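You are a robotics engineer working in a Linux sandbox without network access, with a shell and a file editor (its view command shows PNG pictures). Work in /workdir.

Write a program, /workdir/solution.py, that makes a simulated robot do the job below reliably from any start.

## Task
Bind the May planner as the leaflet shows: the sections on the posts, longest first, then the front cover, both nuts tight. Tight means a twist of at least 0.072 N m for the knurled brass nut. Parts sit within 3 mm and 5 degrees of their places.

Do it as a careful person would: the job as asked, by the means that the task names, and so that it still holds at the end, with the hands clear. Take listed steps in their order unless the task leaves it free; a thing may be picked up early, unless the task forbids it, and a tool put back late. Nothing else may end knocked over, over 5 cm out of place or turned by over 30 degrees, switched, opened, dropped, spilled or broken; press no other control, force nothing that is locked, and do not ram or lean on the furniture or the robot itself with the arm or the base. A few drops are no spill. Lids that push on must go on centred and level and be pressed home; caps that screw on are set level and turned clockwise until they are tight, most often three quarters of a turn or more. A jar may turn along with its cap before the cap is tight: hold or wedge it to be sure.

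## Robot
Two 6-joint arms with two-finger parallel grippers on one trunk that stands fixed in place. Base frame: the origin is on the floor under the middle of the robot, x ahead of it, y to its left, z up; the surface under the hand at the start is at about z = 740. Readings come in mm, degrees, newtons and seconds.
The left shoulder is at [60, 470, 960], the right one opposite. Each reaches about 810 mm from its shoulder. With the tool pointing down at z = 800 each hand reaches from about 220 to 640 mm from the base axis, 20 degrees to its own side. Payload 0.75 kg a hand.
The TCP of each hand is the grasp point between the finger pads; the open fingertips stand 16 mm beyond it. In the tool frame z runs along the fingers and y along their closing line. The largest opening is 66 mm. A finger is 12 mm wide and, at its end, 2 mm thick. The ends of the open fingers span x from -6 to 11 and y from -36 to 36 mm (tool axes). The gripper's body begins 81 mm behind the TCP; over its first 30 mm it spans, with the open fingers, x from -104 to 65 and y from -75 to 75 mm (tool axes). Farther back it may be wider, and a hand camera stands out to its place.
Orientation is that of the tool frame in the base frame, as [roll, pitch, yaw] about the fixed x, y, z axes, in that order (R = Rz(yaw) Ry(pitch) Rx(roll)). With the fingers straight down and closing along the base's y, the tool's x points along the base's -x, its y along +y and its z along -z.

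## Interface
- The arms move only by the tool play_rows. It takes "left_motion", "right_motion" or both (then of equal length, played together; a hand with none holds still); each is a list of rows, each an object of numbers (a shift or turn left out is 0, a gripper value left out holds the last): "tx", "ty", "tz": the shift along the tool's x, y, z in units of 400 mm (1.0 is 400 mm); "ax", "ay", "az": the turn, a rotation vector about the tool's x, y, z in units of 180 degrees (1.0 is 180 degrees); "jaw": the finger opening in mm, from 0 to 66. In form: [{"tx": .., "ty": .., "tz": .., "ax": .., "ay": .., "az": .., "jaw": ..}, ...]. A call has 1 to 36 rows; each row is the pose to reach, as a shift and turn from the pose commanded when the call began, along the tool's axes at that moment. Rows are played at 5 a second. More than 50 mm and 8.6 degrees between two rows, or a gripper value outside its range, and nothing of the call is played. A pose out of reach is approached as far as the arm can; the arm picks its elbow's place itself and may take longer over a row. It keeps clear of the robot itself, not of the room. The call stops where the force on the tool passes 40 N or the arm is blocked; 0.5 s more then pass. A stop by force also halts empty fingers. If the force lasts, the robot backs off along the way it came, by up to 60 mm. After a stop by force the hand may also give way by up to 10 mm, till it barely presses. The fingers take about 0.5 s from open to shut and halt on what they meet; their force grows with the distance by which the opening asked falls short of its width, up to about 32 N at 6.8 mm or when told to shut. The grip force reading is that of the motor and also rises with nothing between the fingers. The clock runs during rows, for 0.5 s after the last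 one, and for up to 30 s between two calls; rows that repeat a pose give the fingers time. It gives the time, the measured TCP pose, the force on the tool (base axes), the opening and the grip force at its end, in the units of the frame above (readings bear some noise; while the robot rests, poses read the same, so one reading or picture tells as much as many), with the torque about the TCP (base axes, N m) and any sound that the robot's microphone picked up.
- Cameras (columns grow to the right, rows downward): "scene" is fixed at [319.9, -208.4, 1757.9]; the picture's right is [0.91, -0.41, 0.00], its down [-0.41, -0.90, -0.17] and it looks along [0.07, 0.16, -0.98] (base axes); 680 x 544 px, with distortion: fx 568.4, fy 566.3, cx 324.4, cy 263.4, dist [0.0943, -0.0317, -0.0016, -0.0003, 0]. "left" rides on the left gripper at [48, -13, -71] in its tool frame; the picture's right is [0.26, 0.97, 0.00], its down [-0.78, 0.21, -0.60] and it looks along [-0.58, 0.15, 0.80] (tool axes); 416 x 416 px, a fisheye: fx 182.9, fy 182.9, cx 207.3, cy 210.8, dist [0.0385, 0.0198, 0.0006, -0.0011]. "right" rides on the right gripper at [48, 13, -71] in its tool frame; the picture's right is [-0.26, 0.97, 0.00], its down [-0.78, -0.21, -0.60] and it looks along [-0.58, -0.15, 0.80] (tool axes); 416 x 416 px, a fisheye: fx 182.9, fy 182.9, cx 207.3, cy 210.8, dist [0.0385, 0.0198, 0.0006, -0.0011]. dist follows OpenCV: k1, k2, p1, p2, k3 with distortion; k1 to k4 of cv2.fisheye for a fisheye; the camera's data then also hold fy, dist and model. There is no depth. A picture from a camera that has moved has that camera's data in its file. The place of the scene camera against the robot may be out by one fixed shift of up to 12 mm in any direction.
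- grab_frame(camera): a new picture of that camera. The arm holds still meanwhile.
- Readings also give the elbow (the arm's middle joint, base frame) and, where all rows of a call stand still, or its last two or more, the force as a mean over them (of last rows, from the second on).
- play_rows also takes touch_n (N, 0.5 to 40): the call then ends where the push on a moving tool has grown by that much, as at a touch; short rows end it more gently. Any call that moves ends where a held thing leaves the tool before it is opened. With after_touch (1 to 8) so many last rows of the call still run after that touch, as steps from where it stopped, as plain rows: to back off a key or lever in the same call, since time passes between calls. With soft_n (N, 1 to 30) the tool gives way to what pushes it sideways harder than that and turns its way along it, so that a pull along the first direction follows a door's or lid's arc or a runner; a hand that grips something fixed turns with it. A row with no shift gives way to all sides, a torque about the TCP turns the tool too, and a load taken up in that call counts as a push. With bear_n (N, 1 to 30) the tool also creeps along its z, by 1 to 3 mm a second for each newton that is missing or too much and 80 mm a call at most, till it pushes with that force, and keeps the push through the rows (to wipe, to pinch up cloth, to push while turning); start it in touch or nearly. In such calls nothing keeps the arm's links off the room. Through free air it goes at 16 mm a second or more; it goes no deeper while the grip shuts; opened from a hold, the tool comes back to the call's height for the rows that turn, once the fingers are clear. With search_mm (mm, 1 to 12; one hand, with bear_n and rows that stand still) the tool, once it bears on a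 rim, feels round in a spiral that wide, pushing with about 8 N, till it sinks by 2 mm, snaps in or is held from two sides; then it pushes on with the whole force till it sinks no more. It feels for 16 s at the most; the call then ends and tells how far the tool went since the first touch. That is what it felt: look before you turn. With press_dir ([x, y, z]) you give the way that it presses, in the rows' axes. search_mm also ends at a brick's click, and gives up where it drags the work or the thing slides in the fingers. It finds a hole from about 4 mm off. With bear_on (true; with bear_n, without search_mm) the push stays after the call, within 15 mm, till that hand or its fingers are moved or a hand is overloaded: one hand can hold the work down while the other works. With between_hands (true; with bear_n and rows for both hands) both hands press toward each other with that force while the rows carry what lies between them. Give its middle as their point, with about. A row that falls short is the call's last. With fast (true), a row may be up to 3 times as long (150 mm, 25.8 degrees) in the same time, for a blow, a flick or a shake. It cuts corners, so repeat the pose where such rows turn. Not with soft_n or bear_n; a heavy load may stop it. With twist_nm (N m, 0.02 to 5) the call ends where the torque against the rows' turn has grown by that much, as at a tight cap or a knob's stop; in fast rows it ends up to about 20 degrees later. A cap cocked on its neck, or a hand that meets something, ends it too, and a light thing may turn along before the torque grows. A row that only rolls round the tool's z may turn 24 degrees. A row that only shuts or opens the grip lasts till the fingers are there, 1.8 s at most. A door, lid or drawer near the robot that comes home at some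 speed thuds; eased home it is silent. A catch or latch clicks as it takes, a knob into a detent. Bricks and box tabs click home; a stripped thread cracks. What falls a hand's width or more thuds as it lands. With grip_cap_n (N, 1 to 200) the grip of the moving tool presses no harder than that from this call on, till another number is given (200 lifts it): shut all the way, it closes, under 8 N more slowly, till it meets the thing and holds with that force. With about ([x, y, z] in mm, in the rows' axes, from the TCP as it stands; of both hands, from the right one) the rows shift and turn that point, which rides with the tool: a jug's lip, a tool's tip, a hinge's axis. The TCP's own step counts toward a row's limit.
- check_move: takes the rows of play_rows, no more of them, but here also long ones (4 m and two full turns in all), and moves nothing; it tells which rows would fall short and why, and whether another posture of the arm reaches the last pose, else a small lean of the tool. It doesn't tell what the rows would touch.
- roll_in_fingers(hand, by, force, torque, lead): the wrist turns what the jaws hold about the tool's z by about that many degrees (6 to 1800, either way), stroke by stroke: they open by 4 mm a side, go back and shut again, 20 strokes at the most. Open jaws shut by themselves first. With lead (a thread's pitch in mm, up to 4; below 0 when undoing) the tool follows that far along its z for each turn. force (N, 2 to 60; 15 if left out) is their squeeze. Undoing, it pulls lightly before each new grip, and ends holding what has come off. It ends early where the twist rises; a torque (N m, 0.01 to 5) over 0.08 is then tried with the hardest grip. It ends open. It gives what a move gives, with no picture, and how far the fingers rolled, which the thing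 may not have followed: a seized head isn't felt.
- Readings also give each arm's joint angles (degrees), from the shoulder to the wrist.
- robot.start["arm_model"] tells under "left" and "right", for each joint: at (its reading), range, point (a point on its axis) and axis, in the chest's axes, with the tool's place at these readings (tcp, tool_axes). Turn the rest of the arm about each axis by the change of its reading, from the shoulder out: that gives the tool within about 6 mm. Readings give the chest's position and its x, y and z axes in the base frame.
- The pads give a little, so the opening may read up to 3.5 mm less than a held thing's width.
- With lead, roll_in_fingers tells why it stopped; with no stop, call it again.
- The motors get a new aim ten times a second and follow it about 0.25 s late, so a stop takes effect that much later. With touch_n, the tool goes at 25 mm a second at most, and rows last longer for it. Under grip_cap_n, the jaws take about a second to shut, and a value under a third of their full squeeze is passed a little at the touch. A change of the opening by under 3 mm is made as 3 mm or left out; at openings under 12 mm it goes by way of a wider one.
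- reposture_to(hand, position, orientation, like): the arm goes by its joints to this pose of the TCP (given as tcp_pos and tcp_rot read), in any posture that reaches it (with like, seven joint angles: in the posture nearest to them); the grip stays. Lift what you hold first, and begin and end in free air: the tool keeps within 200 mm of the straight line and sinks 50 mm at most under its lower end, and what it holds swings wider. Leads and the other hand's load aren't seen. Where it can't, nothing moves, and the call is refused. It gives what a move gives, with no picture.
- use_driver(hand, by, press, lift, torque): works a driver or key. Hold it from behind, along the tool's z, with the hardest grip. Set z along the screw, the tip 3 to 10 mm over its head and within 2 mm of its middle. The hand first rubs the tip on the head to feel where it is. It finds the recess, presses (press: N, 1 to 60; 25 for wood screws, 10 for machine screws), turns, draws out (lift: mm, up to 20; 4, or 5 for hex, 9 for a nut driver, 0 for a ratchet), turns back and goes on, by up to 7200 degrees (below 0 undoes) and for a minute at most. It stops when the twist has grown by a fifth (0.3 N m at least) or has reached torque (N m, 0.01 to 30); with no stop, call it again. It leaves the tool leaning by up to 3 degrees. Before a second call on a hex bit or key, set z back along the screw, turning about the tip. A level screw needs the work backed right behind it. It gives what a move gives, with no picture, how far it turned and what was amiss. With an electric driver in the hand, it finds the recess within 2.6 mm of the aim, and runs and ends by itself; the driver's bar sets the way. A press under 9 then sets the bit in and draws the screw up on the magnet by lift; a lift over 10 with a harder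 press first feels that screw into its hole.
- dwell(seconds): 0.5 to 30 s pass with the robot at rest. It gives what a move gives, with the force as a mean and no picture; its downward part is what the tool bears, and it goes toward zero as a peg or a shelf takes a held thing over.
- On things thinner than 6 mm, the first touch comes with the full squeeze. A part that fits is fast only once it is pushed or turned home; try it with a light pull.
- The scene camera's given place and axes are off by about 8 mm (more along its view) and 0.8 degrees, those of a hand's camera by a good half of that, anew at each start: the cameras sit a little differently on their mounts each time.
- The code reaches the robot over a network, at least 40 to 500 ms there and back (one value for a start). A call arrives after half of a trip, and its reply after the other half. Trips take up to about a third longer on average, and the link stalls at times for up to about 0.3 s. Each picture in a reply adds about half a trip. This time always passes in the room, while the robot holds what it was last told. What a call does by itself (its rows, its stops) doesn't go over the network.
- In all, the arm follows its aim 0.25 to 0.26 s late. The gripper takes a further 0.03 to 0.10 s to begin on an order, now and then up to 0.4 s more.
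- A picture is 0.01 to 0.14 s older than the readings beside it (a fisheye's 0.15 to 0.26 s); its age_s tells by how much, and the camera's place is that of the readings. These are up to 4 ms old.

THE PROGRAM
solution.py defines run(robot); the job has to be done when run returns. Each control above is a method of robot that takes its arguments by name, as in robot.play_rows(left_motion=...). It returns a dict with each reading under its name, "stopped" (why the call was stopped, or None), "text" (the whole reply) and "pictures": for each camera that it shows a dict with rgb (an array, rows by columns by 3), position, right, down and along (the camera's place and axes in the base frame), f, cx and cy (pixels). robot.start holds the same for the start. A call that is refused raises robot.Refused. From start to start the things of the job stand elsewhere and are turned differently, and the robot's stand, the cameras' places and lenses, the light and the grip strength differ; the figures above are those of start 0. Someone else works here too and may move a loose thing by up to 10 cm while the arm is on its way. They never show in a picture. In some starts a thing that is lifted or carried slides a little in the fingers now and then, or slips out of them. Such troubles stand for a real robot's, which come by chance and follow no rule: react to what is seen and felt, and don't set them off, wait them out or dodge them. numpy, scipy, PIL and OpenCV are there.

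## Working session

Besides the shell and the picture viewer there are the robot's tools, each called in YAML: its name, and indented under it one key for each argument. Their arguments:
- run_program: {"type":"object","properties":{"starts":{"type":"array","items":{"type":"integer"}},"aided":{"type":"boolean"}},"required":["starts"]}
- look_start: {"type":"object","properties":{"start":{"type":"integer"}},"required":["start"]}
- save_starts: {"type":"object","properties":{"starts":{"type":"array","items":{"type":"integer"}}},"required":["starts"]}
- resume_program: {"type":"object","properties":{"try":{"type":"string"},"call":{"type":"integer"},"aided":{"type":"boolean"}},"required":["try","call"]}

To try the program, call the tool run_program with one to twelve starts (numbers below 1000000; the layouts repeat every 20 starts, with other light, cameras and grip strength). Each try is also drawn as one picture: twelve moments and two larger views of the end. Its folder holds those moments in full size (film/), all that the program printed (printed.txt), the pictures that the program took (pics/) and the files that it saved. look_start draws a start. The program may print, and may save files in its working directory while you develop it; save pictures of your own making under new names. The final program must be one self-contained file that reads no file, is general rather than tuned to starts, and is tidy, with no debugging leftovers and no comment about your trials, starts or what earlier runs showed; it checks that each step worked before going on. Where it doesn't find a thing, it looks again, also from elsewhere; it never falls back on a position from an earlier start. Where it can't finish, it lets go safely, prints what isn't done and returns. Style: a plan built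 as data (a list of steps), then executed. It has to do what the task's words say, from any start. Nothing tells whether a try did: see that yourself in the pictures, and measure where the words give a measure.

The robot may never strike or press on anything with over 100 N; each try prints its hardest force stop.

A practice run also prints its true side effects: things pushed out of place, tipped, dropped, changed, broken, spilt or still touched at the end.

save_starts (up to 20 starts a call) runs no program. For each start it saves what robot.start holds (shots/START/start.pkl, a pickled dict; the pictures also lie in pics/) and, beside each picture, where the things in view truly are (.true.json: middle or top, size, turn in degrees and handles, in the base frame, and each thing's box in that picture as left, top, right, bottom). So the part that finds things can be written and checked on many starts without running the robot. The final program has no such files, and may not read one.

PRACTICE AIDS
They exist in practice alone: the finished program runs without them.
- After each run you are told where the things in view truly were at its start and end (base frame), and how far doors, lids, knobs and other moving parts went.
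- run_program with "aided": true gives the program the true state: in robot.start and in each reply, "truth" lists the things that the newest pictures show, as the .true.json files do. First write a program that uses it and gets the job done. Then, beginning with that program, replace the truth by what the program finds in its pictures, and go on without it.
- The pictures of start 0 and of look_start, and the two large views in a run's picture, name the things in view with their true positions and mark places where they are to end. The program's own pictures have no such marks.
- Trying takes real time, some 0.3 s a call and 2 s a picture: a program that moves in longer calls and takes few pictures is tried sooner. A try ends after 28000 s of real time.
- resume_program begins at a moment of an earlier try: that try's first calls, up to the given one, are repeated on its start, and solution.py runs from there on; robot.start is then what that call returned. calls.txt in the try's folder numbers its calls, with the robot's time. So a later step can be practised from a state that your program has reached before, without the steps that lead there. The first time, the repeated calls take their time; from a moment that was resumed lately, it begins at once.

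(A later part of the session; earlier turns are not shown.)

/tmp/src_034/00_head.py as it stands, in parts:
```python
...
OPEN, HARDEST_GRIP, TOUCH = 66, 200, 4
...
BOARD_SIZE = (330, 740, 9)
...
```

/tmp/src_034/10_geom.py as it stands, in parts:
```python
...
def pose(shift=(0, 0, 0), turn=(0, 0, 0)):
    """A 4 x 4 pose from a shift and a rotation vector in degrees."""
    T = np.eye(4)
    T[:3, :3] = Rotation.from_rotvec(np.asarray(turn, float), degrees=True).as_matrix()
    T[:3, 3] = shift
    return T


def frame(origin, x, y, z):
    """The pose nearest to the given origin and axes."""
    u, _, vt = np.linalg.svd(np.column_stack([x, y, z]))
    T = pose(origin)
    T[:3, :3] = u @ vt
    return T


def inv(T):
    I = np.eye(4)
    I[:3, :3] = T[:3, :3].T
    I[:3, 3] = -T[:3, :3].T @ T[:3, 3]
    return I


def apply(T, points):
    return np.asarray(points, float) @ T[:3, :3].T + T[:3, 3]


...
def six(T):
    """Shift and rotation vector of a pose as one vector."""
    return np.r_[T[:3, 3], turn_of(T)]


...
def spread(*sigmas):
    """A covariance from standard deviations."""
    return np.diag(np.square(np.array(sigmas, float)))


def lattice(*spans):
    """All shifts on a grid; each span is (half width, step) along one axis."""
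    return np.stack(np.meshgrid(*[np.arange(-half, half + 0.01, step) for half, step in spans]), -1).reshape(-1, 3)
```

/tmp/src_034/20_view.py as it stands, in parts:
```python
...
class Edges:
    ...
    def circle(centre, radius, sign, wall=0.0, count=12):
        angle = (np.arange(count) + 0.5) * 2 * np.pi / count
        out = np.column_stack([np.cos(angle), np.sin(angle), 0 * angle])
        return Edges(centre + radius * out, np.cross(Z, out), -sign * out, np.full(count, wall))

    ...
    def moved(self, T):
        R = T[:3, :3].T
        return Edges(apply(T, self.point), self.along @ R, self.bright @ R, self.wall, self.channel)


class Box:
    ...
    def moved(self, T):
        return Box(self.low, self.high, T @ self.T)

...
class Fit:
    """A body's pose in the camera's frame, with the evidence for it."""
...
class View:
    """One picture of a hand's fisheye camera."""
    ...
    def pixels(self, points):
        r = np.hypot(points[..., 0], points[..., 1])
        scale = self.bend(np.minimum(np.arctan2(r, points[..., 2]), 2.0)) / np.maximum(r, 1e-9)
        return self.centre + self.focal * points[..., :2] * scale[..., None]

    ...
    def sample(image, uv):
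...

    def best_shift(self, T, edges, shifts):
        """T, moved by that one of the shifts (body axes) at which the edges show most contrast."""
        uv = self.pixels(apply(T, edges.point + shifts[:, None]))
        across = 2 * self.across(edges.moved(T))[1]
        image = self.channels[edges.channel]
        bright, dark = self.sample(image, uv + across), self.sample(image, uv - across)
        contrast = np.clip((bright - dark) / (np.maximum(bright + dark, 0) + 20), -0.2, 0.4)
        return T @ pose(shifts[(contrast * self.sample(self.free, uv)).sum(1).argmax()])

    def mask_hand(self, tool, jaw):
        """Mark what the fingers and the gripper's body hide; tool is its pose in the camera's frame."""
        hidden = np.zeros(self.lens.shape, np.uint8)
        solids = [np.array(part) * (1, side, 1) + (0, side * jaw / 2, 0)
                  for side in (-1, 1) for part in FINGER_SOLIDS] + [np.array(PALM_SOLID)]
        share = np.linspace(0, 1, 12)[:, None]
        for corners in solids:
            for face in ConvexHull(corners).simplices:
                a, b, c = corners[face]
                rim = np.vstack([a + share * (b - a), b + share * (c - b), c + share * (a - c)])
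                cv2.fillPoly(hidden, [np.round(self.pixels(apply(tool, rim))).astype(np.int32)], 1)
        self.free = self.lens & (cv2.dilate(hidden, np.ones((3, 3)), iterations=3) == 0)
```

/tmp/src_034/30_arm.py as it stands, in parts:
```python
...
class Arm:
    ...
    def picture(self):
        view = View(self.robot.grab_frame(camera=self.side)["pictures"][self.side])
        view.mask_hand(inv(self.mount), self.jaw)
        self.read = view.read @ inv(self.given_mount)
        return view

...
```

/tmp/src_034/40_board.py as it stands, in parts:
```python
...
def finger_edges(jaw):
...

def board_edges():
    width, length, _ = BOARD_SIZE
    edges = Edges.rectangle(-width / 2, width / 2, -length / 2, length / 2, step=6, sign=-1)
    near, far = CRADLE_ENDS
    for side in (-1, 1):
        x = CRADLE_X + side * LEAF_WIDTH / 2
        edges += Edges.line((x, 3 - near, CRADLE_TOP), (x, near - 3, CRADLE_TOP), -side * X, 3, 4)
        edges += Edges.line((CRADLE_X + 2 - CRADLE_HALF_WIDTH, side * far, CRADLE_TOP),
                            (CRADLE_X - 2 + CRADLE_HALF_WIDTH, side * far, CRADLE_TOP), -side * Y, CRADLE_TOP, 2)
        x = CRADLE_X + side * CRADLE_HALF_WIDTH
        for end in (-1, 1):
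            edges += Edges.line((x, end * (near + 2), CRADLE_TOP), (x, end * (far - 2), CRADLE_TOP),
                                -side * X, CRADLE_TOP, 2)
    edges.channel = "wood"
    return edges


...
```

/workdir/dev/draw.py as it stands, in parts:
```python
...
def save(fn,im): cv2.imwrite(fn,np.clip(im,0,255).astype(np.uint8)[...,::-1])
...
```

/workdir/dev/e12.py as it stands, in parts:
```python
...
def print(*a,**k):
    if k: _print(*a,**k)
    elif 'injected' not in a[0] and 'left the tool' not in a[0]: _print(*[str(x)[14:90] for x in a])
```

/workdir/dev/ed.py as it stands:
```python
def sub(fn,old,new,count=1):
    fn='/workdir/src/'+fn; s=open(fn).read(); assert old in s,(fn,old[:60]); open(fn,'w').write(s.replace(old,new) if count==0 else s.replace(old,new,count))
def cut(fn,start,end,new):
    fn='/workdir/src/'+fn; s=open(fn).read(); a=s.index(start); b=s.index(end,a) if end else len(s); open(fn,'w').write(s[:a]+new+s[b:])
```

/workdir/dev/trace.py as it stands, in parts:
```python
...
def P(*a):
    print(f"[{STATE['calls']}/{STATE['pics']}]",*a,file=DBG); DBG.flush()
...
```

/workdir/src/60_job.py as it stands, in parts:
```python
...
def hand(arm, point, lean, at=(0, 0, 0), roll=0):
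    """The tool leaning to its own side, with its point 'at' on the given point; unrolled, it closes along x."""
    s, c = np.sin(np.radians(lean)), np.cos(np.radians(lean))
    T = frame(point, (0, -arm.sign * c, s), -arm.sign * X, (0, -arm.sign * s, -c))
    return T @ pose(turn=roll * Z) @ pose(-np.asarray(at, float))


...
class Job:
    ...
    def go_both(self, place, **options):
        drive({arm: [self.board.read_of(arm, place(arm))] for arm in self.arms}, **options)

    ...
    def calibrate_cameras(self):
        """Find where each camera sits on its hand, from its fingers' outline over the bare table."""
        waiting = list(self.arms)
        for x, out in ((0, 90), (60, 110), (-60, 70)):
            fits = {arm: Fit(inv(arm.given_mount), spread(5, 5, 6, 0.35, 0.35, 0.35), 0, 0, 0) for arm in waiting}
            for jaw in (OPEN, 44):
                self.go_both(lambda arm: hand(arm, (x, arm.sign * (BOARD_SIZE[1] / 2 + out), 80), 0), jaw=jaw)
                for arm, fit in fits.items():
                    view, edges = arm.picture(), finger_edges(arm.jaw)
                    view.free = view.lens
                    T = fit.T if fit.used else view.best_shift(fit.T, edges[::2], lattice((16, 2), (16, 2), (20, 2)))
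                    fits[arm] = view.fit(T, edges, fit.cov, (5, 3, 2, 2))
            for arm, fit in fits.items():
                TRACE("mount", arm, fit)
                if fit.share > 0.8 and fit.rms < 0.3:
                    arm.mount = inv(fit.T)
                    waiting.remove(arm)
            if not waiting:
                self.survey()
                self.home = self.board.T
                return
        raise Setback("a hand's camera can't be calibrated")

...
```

```bash
cd /workdir && grep -h "mount" runs/03[14]_*/dbg.txt | cut -c1-120 | awk '{print $3,$4,$5}' | tr '\n' ';'; echo; sed -n 1,200p dev/trace.py | head -70
```

```text
left 130 0.11;right 130 0.08;left 130 0.12;right 130 0.08;left 130 0.13;right 130 0.09;left 127 0.11;right 130 0.07;left 130 0.12;right 130 0.11;left 129 0.14;right 130 0.12;left 129 0.09;right 130 0.12;left 130 0.13;right 130 0.10;left 130 0.08;right 130 0.09;left 130 0.11;right 130 0.12;left 130 0.12;right 130 0.06;left 127 0.12;right 130 0.08;left 130 0.09;right 130 0.08;left 130 0.08;right 130 0.06;left 130 0.13;right 130 0.11;left 130 0.10;right 130 0.08;left 127 0.09;right 130 0.09;left 129 0.14;right 130 0.13;left 130 0.08;right 130 0.07;left 128 0.11;right 130 0.09;left 5 0.69;right 130 0.09;left 128 0.12;left 130 0.10;right 130 0.07;left 130 0.11;right 130 0.08;left 130 0.15;right 130 0.09;

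import pickle, os, time, traceback
DBG=open(os.environ.get('DBG','dbg.txt'),'w'); SHOTS=[] if os.environ.get('DBG') else __import__('collections').deque(maxlen=0); STATE={'calls':0,'pics':0}
def P(*a):
    print(f"[{STATE['calls']}/{STATE['pics']}]",*a,file=DBG); DBG.flush()
Fit.sigma=property(lambda f:np.sqrt(np.diag(f.cov))); Fit.seen=property(lambda f:round(f.used/f.share) if f.share else 0)
def delta(A,B,pivot=(0,0,0)): return six(inv(A@pose(pivot))@B@pose(pivot))
def TRACE(tag,*a):
    if tag=='track':
        arm,view,fit,edges,hid=a; t0=inv(view.board)@inv(arm.mount); t1=inv(fit.T)@inv(arm.mount)
        P(tag,arm.side,f'{fit.used}/{fit.seen} {fit.rms:.2f} at',t1[:3,3].round(0),'inn',np.r_[t1[:3,3]-t0[:3,3],turn_of(t1@inv(t0))].round(1),'sig',fit.sigma[:3].round(1))
        e=edges.moved(fit.T); SHOTS.append((tag,STATE['pics'],view,e.point[view.visible(e.point,hid)]))
    elif tag in('leaf','held','seated','nutfit'):
        arm,view,fit,edges,hid,guess=a
        P(tag,arm.side,f'{fit.used}/{fit.seen} {fit.rms:.2f} inn',delta(guess,fit.T,(0,-51,0) if tag!='nutfit' else (0,0,0)).round(1),'sig',fit.sigma.round(1))
        e=edges.moved(fit.T); SHOTS.append((tag,STATE['pics'],view,e.point[view.visible(e.point,hid)]))
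    elif tag=='sight':
        view,fits,best=a; c=lambda f:f.share*min(f.rms,1)+1-f.share
        if np.linalg.norm(best.T[:3,3])<170:
            P(tag,'S %.2f I %.2f L %.2f'%(c(fits[0]),c(fits[1]),min(map(c,fits[2:]))),f'{best.used}/{best.seen}',six(inv(view.board)@best.T).round(1)[[0,1,2,5]])
            T=best.T@(Nut.standing if best in fits[:2] else Nut.lying); SHOTS.append((tag,STATE['pics'],view,apply(T,Nut.outline(T).point)))
    elif tag=='fallen':
        view,fit,leaf,name=a; T=inv(view.board)@fit.T
        if STATE.get('fallen')!=(STATE['pics'],fit.used,name): P(tag,f'{fit.used}/{fit.seen} {fit.rms:.2f}',apply(T,leaf.middle).round(0),turn_of(T).round(0),name)
        if not STATE.get('fallen') or STATE['fallen'][0]!=STATE['pics']: SHOTS.append((tag,STATE['pics'],view,apply(fit.T,leaf.page.point)))
        STATE['fallen']=(STATE['pics'],fit.used,name)
    elif tag in('tab','dots'): pass
    elif tag=='head':
        if os.environ.get('V'): P(tag,f'{a[0].used}/{a[0].seen}',six(a[1]).round(0),a[2])
    elif tag=='miss':
        arm,A,B=a; P(tag,(A[:3,3]-B[:3,3]).round(1),turn_of(A@inv(B)).round(1),'z %.1f'%A[2,3],'F',arm.force)
    elif tag=='lower':
        arm,miss,yaw,push,lag=a; P('  low',miss.round(1),'yaw %.2f push %.1f lag %.1f'%(yaw,push,lag))
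    elif tag=='holes': P(tag,a[0].round(1).ravel(),'push %.1f'%a[1])
    elif tag=='step': P(tag,*a); snap(); STATE['done']+=1
    elif tag=='board': P(tag,six(a[0]).round(1))
    elif tag=='mount': P(tag,a[0].side,a[1].used,'%.2f'%a[1].rms,inv(a[1].T)[:3,3])
    elif tag=='slide': P(tag,*[f'{arm.read[:3,3].round(1)} F{arm.force.round(0)} '+(str(a[1][arm].round(1)) if len(a)>1 else '') for arm in a[0].arms])
    elif tag=='grip': P(tag,a[0].jaw,six(inv(a[1])).round(1))
    else: P(tag,*a)

class Packer(pickle.Pickler):
    def persistent_id(s,o):
        if isinstance(o,Recorder): return 'robot'
        if isinstance(o,type) and globals().get(o.__name__) is o and o.__name__[0].isupper() and o.__name__ not in('Rotation','ConvexHull'): return o.__name__
class Unpacker(pickle.Unpickler):
    def persistent_load(s,k): return STATE['robot'] if k=='robot' else globals()[k]
def snap():
    with open(STATE.get('dir','.')+f"/snap_{STATE['calls']}.pkl",'wb') as f:
        Packer(f).dump((STATE['done'],STATE['calls'],STATE['pics'],STATE['job'].__dict__))
_init=Job.__init__
def _keep(self,robot):
    STATE['job']=self; _init(self,robot)
    if STATE.get('snap'):
        done,STATE['calls'],STATE['pics'],d=Unpacker(open(STATE['snap'],'rb')).load()
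        for old,new in zip(d['arms'],self.arms):
            for k,v in new.__dict__.items(): old.__dict__.setdefault(k,v)
        for n,old in d['leaves'].items():
            for k,v in self.leaves[n].__dict__.items():
                if k!='T': setattr(old,k,v)
        d['board'].edges=self.board.edges
        self.__dict__.update(d); STATE['done']=done; del PLAN[:done]
        if globals().get('experiment'): PLAN[:]=[('experiment',experiment)]; globals()['ATTEMPTS']=1
Job.__init__=_keep
class Recorder:
    def __init__(s,robot,past=(),snap=None):
        s.robot=robot; s.past=list(past); s.log=[]
        if s.past: _,kw,s.start=s.past.pop(0); snap=kw.get('snap')
        elif snap: s.start=load_log(os.path.dirname(snap)+'/log.pkl')[0][2]
        else: s.start=robot.start
```

```bash
cd /workdir && python - <<'E'
from PIL import Image
import glob
ims=[]
for r in ('128','130'):
    fs=sorted(glob.glob(f'runs/035_start{r}/pics/*.png')); fs=[f for f in fs if 'scene' not in f][4:]
    print([f.split('/')[-1] for f in fs[:10]])
    ims+= [Image.open(f) for f in fs[:8]]
W=Image.new('RGB',(416*4,416*4))
for i,im in enumerate(ims): W.paste(im,(416*(i%4),416*(i//4)))
W.save('/tmp/cal.png')
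E
```

```text
['007_left.png', '008_right.png', '010_left.png', '011_right.png', '013_left.png', '016_left.png', '018_left.png', '020_left.png', '033_left.png', '034_right.png']
['007_left.png', '008_right.png', '011_left.png', '012_right.png', '014_left.png', '017_left.png', '019_left.png', '022_left.png', '035_left.png', '036_right.png']
```

View /tmp/cal.png

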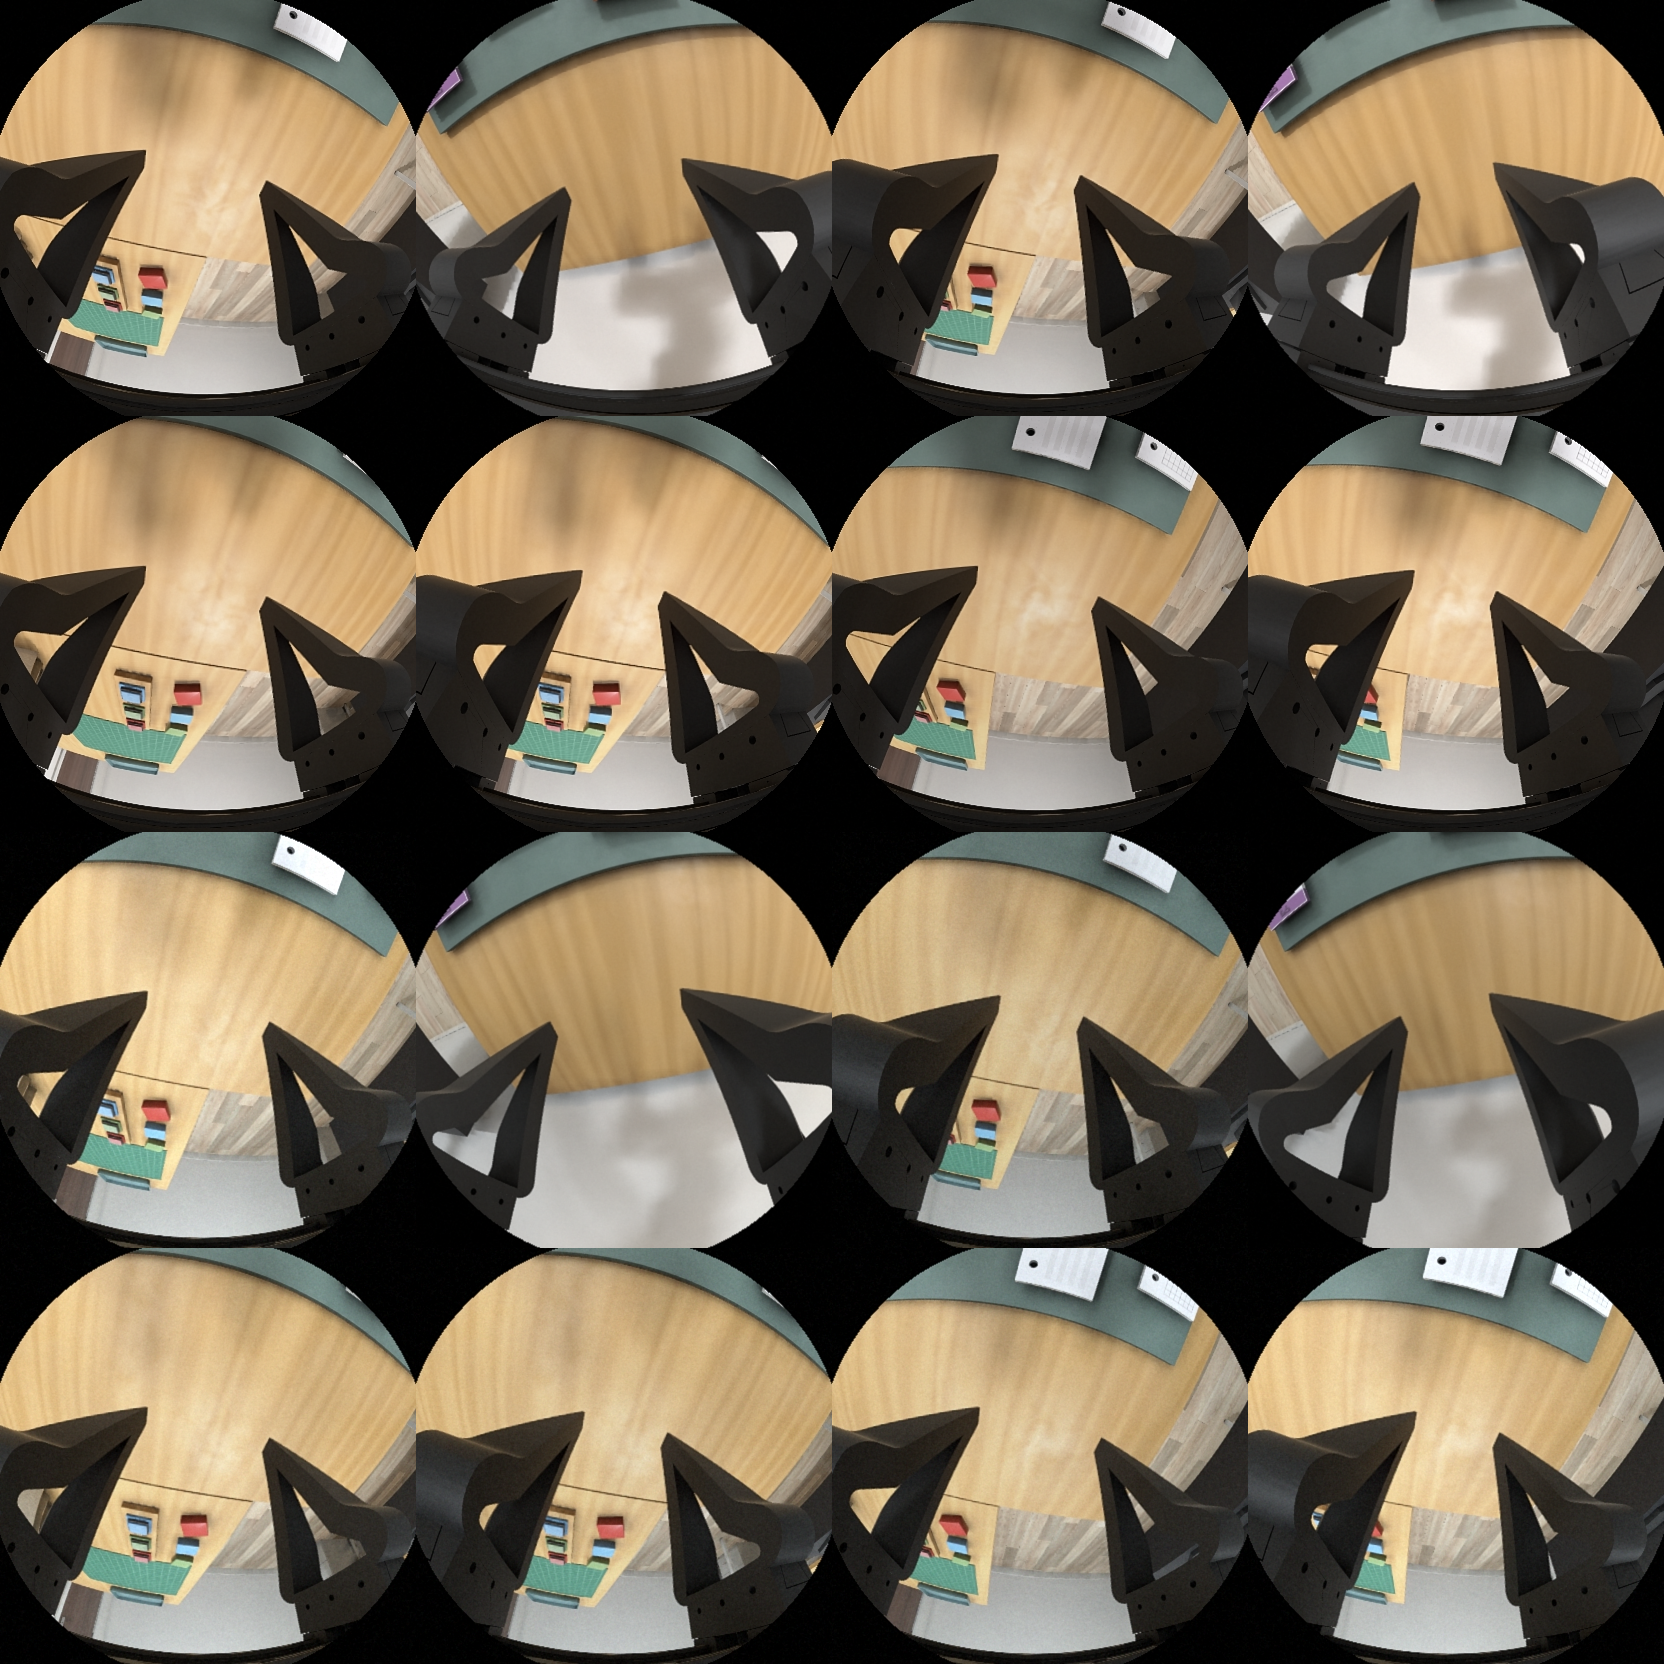

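```bash
cd /workdir && cat > dev/calib.py <<'E'
import sys,json,glob,numpy as np,cv2
from PIL import Image
np.set_printoptions(precision=2,suppress=True,linewidth=200)
src=''.join(open(f).read() for f in sorted(glob.glob('/workdir/src/*.py')))
TRACE=lambda *a:None
exec(src)
def pic(f):
    d=json.load(open(f[:-4]+'.json')); d['rgb']=np.array(Image.open(f).convert('RGB')); return d
def given(side):
    s=1 if side=='left' else -1
    return frame((48,-13*s,-71),(0.2588*s,0.9659,0),(-0.7757,0.2079*s,-0.5958),(-0.5755,0.1542*s,0.8031))
E
python - <<'E'
exec(open('dev/calib.py').read())
tiles=[]
for r in ('128','130'):
    fs=[f for f in sorted(glob.glob(f'runs/035_start{r}/pics/*left.png'))][2:4]
    fit=Fit(inv(given('left')), spread(5, 5, 6, 0.35, 0.35, 0.35), 0, 0, 0)
    for f,jaw in zip(fs,(65.9,44)):
        view,edges=View(pic(f)),finger_edges(jaw); view.free=view.lens
        T = fit.T if fit.used else view.best_shift(fit.T, edges[::2], lattice((16, 2), (16, 2), (20, 2)))
        print(r,'start',inv(T)[:3,3])
        fit=view.fit(T, edges, fit.cov, (5, 3, 2, 2))
        print(r,jaw,fit.used,fit.share,fit.rms,six(inv(given('left'))@inv(fit.T)),inv(fit.T)[:3,3])
        im=cv2.resize(view.rgb.astype(np.uint8),None,fx=2,fy=2)
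        for TT,c in ((T,(0,0,255)),(fit.T,(255,0,0))):
            for u in view.pixels(apply(TT,edges.point)): cv2.circle(im,tuple(np.round(u*2+0.5).astype(int)),1,c,-1)
        tiles.append(im[200:750])
Image.fromarray(np.vstack([np.hstack(tiles[:2]),np.hstack(tiles[2:])])).save('/tmp/cal.png')
E
```

```text
128 start [ 42.  -9. -71.]
128 65.9 130 1.0 0.07893034904948833 [ 1.46  4.85  2.63 -0.41  0.23 -0.14] [ 43.1  -10.17 -71.77]
128 start [ 43.1  -10.17 -71.77]
128 44 130 1.0 0.11332933520939256 [ 1.49  4.82  2.59 -0.44  0.22 -0.15] [ 43.16 -10.16 -71.79]
130 start [ 46. -11. -69.]
130 65.9 130 1.0 0.0771357710354125 [ 0.43 -0.43  3.33 -0.46  0.03 -0.33] [ 46.53 -12.16 -68.07]
130 start [ 46.53 -12.16 -68.07]
130 44 130 1.0 0.09738158715865808 [ 0.43 -0.45  3.29 -0.47  0.04 -0.33] [ 46.57 -12.17 -68.09]
```

View /tmp/cal.png

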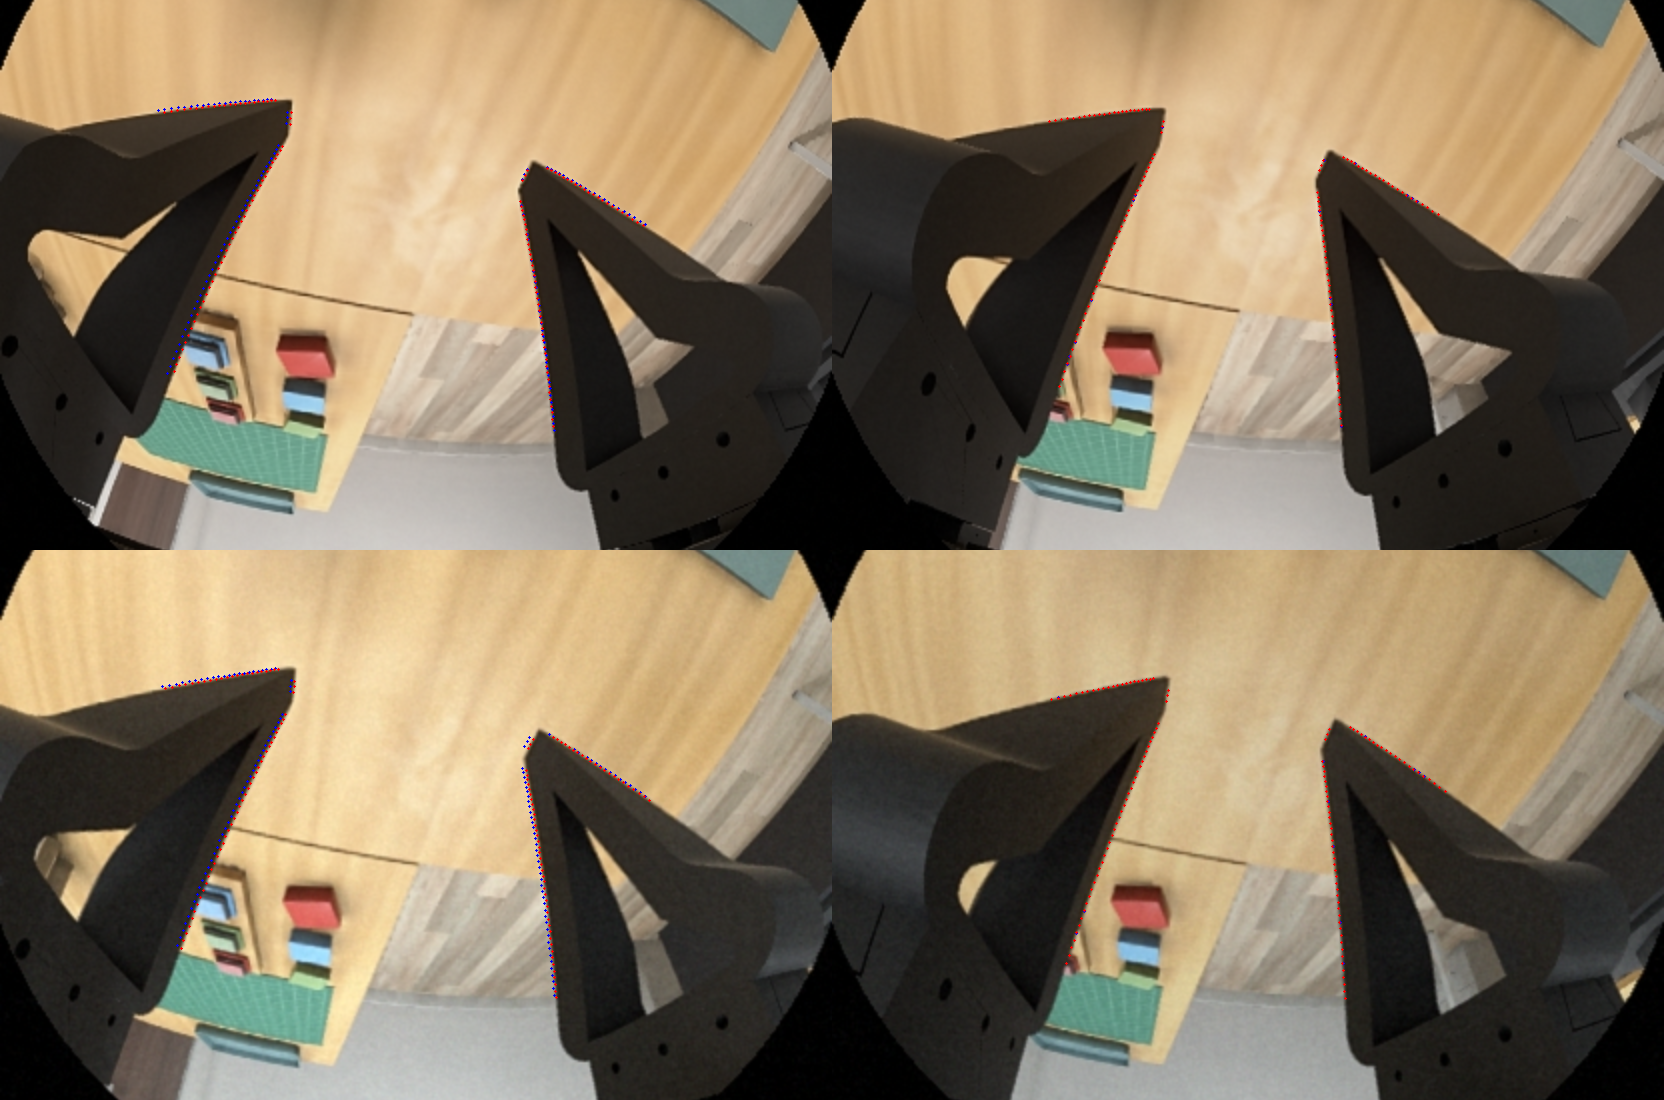

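save_starts:
  starts: [128,130]

```text
shots/128: start.pkl, pics/000_scene.true.json, pics/000_right.true.json, pics/000_left.true.json
shots/130: start.pkl, pics/000_scene.true.json, pics/000_right.true.json, pics/000_left.true.json
```

```bash
cd /workdir && python - <<'E'
exec(open('dev/calib.py').read())
import pickle
def mount(st,side):
    R=pose(st[side+'_tcp_pos']); R[:3,:3]=Rotation.from_euler('xyz',st[side+'_tcp_rot'],degrees=True).as_matrix()
    return inv(R)@View(st['pictures'][side]).read
for r in ('128','130'):
    st=pickle.load(open(f'shots/{r}/start.pkl','rb'))
    for side in ('left','right'): print(r,side,mount(st,side)[:3,3],six(inv(given(side))@mount(st,side)),st[side+'_gripper_width'])
    g=mount(st,'left')
    fs=[f for f in sorted(glob.glob(f'runs/035_start{r}/pics/*left.png'))][2:8]
    for k in (0,2,4):
      fit=Fit(inv(g), spread(5, 5, 6, 0.35, 0.35, 0.35), 0, 0, 0)
      for f,jaw in zip(fs[k:k+2],(65.9,44)):
        view,edges=View(pic(f)),finger_edges(jaw); view.free=view.lens
        T = fit.T if fit.used else view.best_shift(fit.T, edges[::2], lattice((16, 2), (16, 2), (20, 2)))
        fit=view.fit(T, edges, fit.cov, (5, 3, 2, 2))
        print(r,jaw,'start',inv(T)[:3,3],fit.used,fit.share,'%.2f'%fit.rms,inv(fit.T)[:3,3])
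E
sed -n 5,12p runs/035_start128/calls.txt; ls runs/035_start128/film
```

```text
128 left [ 48.23 -12.28 -69.82] [ 0.75 -0.73  0.92 -0.1  -0.1   0.3 ] 66.0
128 right [ 48.93  12.37 -71.39] [-0.85 -0.36 -0.75 -0.01  0.1  -0.1 ] 66.0
128 65.9 start [ 40.23  -6.28 -61.82] 122 0.9384615384615385 0.09 [ 40.78  -5.17 -63.33]
128 44 start [ 40.78  -5.17 -63.33] 25 0.19230769230769232 0.54 [ 40.8   -5.13 -63.26]
128 65.9 start [ 40.23  -6.28 -61.82] 116 0.8923076923076924 0.09 [ 40.79  -5.19 -63.31]
128 44 start [ 40.79  -5.19 -63.31] 26 0.2 0.55 [ 40.81  -5.15 -63.24]
128 65.9 start [ 40.23  -6.28 -61.82] 123 0.9461538461538461 0.09 [ 40.78  -5.14 -63.34]
128 44 start [ 40.78  -5.14 -63.34] 26 0.2 0.55 [ 40.79  -5.09 -63.28]
130 left [ 47.48 -12.61 -69.95] [ 0.25 -0.14  1.21 -0.07 -0.15  0.12] 66.1
130 right [ 48.04  12.83 -71.07] [-0.18  0.04 -0.06 -0.01  0.1  -0.19] 66.1
130 65.9 start [ 43.48  -8.61 -59.95] 112 0.8615384615384616 0.13 [ 44.46  -6.77 -60.54]
130 44 start [ 44.46  -6.77 -60.54] 22 0.16923076923076924 0.74 [ 44.48  -6.76 -60.48]
130 65.9 start [ 43.48  -8.61 -59.95] 116 0.8923076923076924 0.14 [ 44.46  -6.76 -60.58]
130 44 start [ 44.46  -6.76 -60.58] 22 0.16923076923076924 0.72 [ 44.47  -6.75 -60.52]
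130 65.9 start [ 43.48  -8.61 -59.95] 109 0.8384615384615385 0.11 [ 44.49  -6.82 -60.53]
130 44 start [ 44.49  -6.82 -60.53] 22 0.16923076923076924 0.73 [ 44.51  -6.83 -60.47]
5 7.3 s play_rows
6 7.4 s grab_frame
7 7.6 s grab_frame
8 9.1 s play_rows
9 9.2 s grab_frame
10 9.4 s grab_frame
11 11.3 s play_rows
12 11.4 s grab_frame
00_0s.png
01_19s.png
02_32s.png
03_52s.png
04_71s.png
05_86s.png
06_106s.png
07_119s.png
08_142s.png
09_169s.png
10_189s.png
11_221s.png
```

```bash
cd /workdir && python - <<'E'
import sys; sys.path.insert(0,'dev')
from ed import *
cut('20_view.py','    def best_shift(','    def mask_hand(','''    def contrast(self, T, edges, shifts):
        """How well the edges show with the body at T moved by each of the shifts (body axes)."""
        uv = self.pixels(apply(T, edges.point + shifts[:, None]))
        across = 2 * self.across(edges.moved(T))[1]
        image = self.channels[edges.channel]
        bright, dark = self.sample(image, uv + across), self.sample(image, uv - across)
        contrast = np.clip((bright - dark) / (np.maximum(bright + dark, 0) + 20), -0.2, 0.4)
        return (contrast * self.sample(self.free, uv)).sum(1)

    def best_shift(self, T, edges, shifts):
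        return T @ pose(shifts[self.contrast(T, edges, shifts).argmax()])

''')
sub('40_board.py','''def board_edges():''','''def find_mount(given, shots):
    """The camera's pose on its hand, near the given one, at which the fingers' outline fits all shots, or None.

    A shot is a picture and the opening in it. One opening alone can't tell a finger's rim from that of its cut-out.
    """
    shifts = lattice((16, 2), (16, 2), (20, 2))
    for view, _ in shots:
        view.free = view.lens
    score = sum(view.contrast(inv(given), finger_edges(jaw)[::2], shifts) for view, jaw in shots)
    for shift in shifts[np.argsort(-score)[:20]]:
        fit = Fit(inv(given) @ pose(shift), spread(5, 5, 6, 0.35, 0.35, 0.35), 0, 0, 0)
        for view, jaw in shots:
            fit = view.fit(fit.T, finger_edges(jaw), fit.cov, (5, 3, 2, 2))
            if fit.share < 0.8 or fit.rms > 0.3:
                break
        else:
            TRACE("mount", fit)
            return inv(fit.T)
    return None


def board_edges():''')
cut('60_job.py','''            fits = {arm: Fit(inv(arm.given_mount)''','''            if not waiting:''','''            shots = {arm: [] for arm in waiting}
            for jaw in (OPEN, 44):
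                self.go_both(lambda arm: hand(arm, (x, arm.sign * (BOARD_SIZE[1] / 2 + out), 80), 0), jaw=jaw)
                for arm in waiting:
                    shots[arm].append((arm.picture(), arm.jaw))
            for arm in shots:
                mount = find_mount(arm.given_mount, shots[arm])
                if mount is not None:
                    arm.mount = mount
                    waiting.remove(arm)
''')
s=open('dev/trace.py').read()
s=s.replace("P(tag,a[0].side,a[1].used,'%.2f'%a[1].rms,inv(a[1].T)[:3,3])","P(tag,a[0].used,'%.2f'%a[0].rms,inv(a[0].T)[:3,3])")
open('dev/trace.py','w').write(s)
E
cat > /tmp/caltest.py <<'E'
exec(open('/workdir/dev/calib.py').read())
from multiprocessing import Pool
cv2.setNumThreads(1)
def one(a):
    r,side=a
    fs=sorted(glob.glob(f'{r}/pics/*{side}.png'))[2:4]
    if len(fs)<2: return None
    shots=[(View(pic(f)),j) for f,j in zip(fs,(66,44))]
    rng=np.random.default_rng(1); out=[]
    for k in range(6):
        g=pose(rng.normal(0,1,3))@given(side)@pose(turn=rng.normal(0,0.15,3))
        m=find_mount(g,shots); out.append(None if m is None else m[:3,3])
    ok=[o for o in out if o is not None]
    return r.split('/')[-1],side,len(ok),(np.ptp(ok,axis=0).max() if ok else 0),(np.mean(ok,0)-given(side)[:3,3] if ok else 0)
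jobs=[(r,s) for r in sorted(glob.glob('/workdir/runs/03[0145]_*')) for s in('left','right')]
with Pool(4) as p: R=[x for x in p.map(one,jobs) if x]
print(len(R),'cameras')
for x in R:
    if x[2]<6 or x[3]>0.5 or '128' in x[0] or '130' in x[0]: print(x)
D=np.array([x[4] for x in R if x[2]]); print('sd',D.std(0),'max',abs(D).max(0))
E
nproc; time python /tmp/caltest.py
```

```text
2
84 cameras
('035_start128', 'left', 6, np.float64(0.029766716890406997), array([-4.8 ,  2.83, -0.91]))
('035_start128', 'right', 6, np.float64(0.0384026116307723), array([-0.8 ,  0.08, -1.93]))
('035_start130', 'left', 6, np.float64(0.033823221625468136), array([-1.38,  0.82,  2.79]))
('035_start130', 'right', 6, np.float64(0.01986698316543567), array([-6.86,  2.6 ,  8.43]))
sd [3.72 3.01 4.08] max [9.2  8.79 8.9 ]
real	0m27.194s
user	0m48.737s
sys	0m4.247s
```

```bash
cd /workdir && python dev/nutstat.py 034 | grep "seat " | sed 's/.*seated/seated/' | cut -c1-100 | head -30; grep -n "seated left" runs/034_start115/dbg.txt | tail -2
```

```text
seated 97/147 0.15 inn [ 0. 0.9 0.1 -0.1 0.9 -0.6]
seated 96/147 0.18 inn [-0.1 0.4 -0. 0.1 0.8 -0.5]
seated 89/139 0.13 inn [-0.3 1.3 0.5 -0.1 1. -0.5]
seated 97/147 0.19 inn [-0.4 1.3 0.5 0.1 0.7 -0.7]
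seated 99/146 0.14 inn [-0.7 1.3 0.6 -0.4 0.7 -0.2]
seated 95/147 0.18 inn [-0.8 0.2 0.8 -0.2 0.1 -0.2]
seated 97/148 0.14 inn [-0.6 1.6 0.9 -0.4 0.7 -0.3]
seated 95/147 0.17 inn [-0.7 1.4 0.9 -0.2 0.6 -0.3]
seated 97/148 0.10 inn [-0.6 1. 1.1 -0.4 0.9 -0.2]
seated 95/148 0.13 inn [ 0. 0.5 0.9 -0.1 1.2 -0.5]
seated 97/147 0.11 inn [-0.2 1. 0.3 -0.3 1. -0.4]
seated 96/148 0.14 inn [ 0.8 0.1 0.6 0.1 0.4 -0.1]
seated 98/147 0.16 inn [-0.4 0.7 0.8 -0.1 0.1 -0.6]
seated 94/147 0.16 inn [-0.7 0.9 0.8 -0.2 0.5 -0.4]
seated 98/148 0.12 inn [ 0.1 1. 0.3 -0.2 0.9 -0.5]
seated 94/148 0.12 inn [-0.3 1.5 0. -0.3 1.6 -0.4]
seated 98/147 0.14 inn [-0.8 0.3 0.9 -0.2 -0.1 -0. ]
seated 94/148 0.17 inn [-1.1 -0.1 2.1 0.3 -0.2 -0.1]
seated 99/147 0.11 inn [-0.8 0.6 0.8 -0. 0.3 -0.3]
seated 98/147 0.18 inn [-0.1 0.7 0.7 -0.1 0.9 -0.5]
seated 100/148 0.14 inn [-0.6 1.7 -0.2 -0.5 0.9 -0.4]
seated 94/148 0.13 inn [-0.7 1.3 0.1 -0.1 0.7 -0.6]
seated 98/148 0.11 inn [-0.2 1.6 1.2 -0.4 1.2 -0.6]
seated 96/148 0.17 inn [-0.7 1.5 1.3 0. 0.6 -0.6]
477:[563/93] seated left 97/148 0.14 inn [-0.6  1.6  0.9 -0.4  0.7 -0.3] sig [0.1 0.3 0.2 0.4 0.6 0.1]
553:[716/102] seated left 95/147 0.17 inn [-0.7  1.4  0.9 -0.2  0.6 -0.3] sig [0.1 0.3 0.2 0.4 0.5 0.1]
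```

View /workdir/runs/035_start135/film.png

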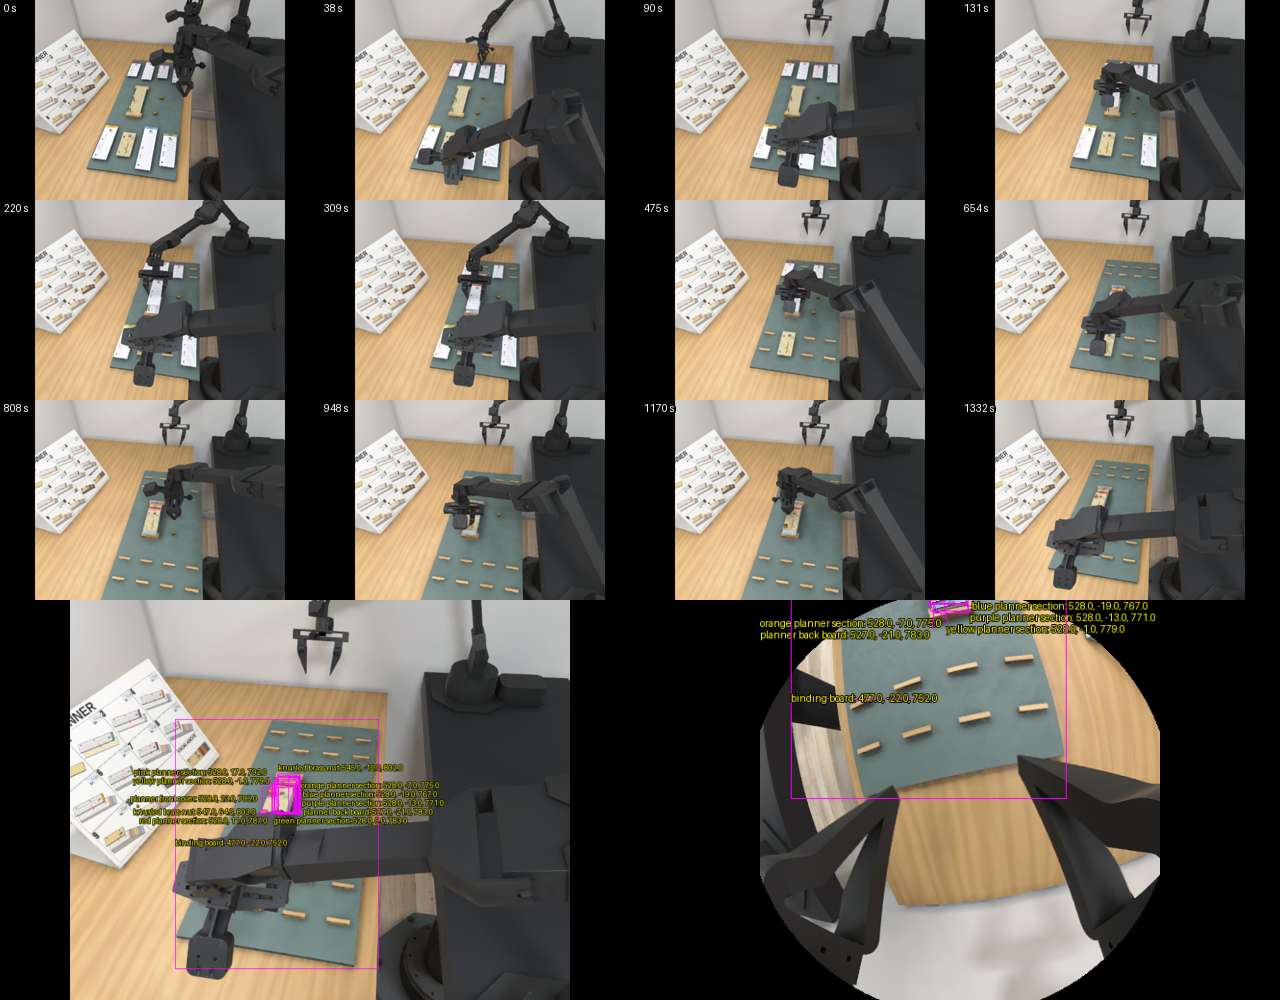

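```bash
cd /workdir && ls runs/035_start135/pics/*left.png | tail -16 | xargs -n1 basename | tr '\n' ' '; python - <<'E'
import glob,json
for f in sorted(glob.glob('/workdir/runs/035_start135/pics/*left.json'))[-16:]:
    print(f[-13:-5],json.load(open(f))['position'])
E
```

```text
482_left.png 484_left.png 497_left.png 501_left.png 503_left.png 608_left.png 610_left.png 612_left.png 614_left.png 616_left.png 618_left.png 632_left.png 636_left.png 638_left.png 757_left.png 779_left.png 482_left [302.5, 128.2, 878.5]
484_left [303.1, 131.2, 855.8]
497_left [300.6, 129.0, 833.3]
501_left [415.5, 145.8, 916.4]
503_left [417.5, 147.9, 895.3]
608_left [456.4, 97.9, 933.5]
610_left [295.0, 101.0, 935.7]
612_left [296.7, 2.5, 942.8]
614_left [288.7, 20.8, 939.8]
616_left [287.8, 21.4, 879.3]
618_left [286.7, 21.9, 858.9]
632_left [290.7, 22.2, 833.3]
636_left [419.5, 71.0, 916.5]
638_left [419.0, 73.1, 894.5]
757_left [454.8, 94.5, 933.3]
779_left [501.7, 333.0, 1008.0]
```

```bash
cd /workdir && python - <<'E'
from PIL import Image
fs=['runs/035_start135/pics/608_left.png','runs/035_start135/pics/757_left.png']
W=Image.new('RGB',(1664,832))
for i,f in enumerate(fs): W.paste(Image.open(f).resize((832,832),Image.LANCZOS),(832*i,0))
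W.save('/tmp/cal.png')
E
```

```text
(no output)
```

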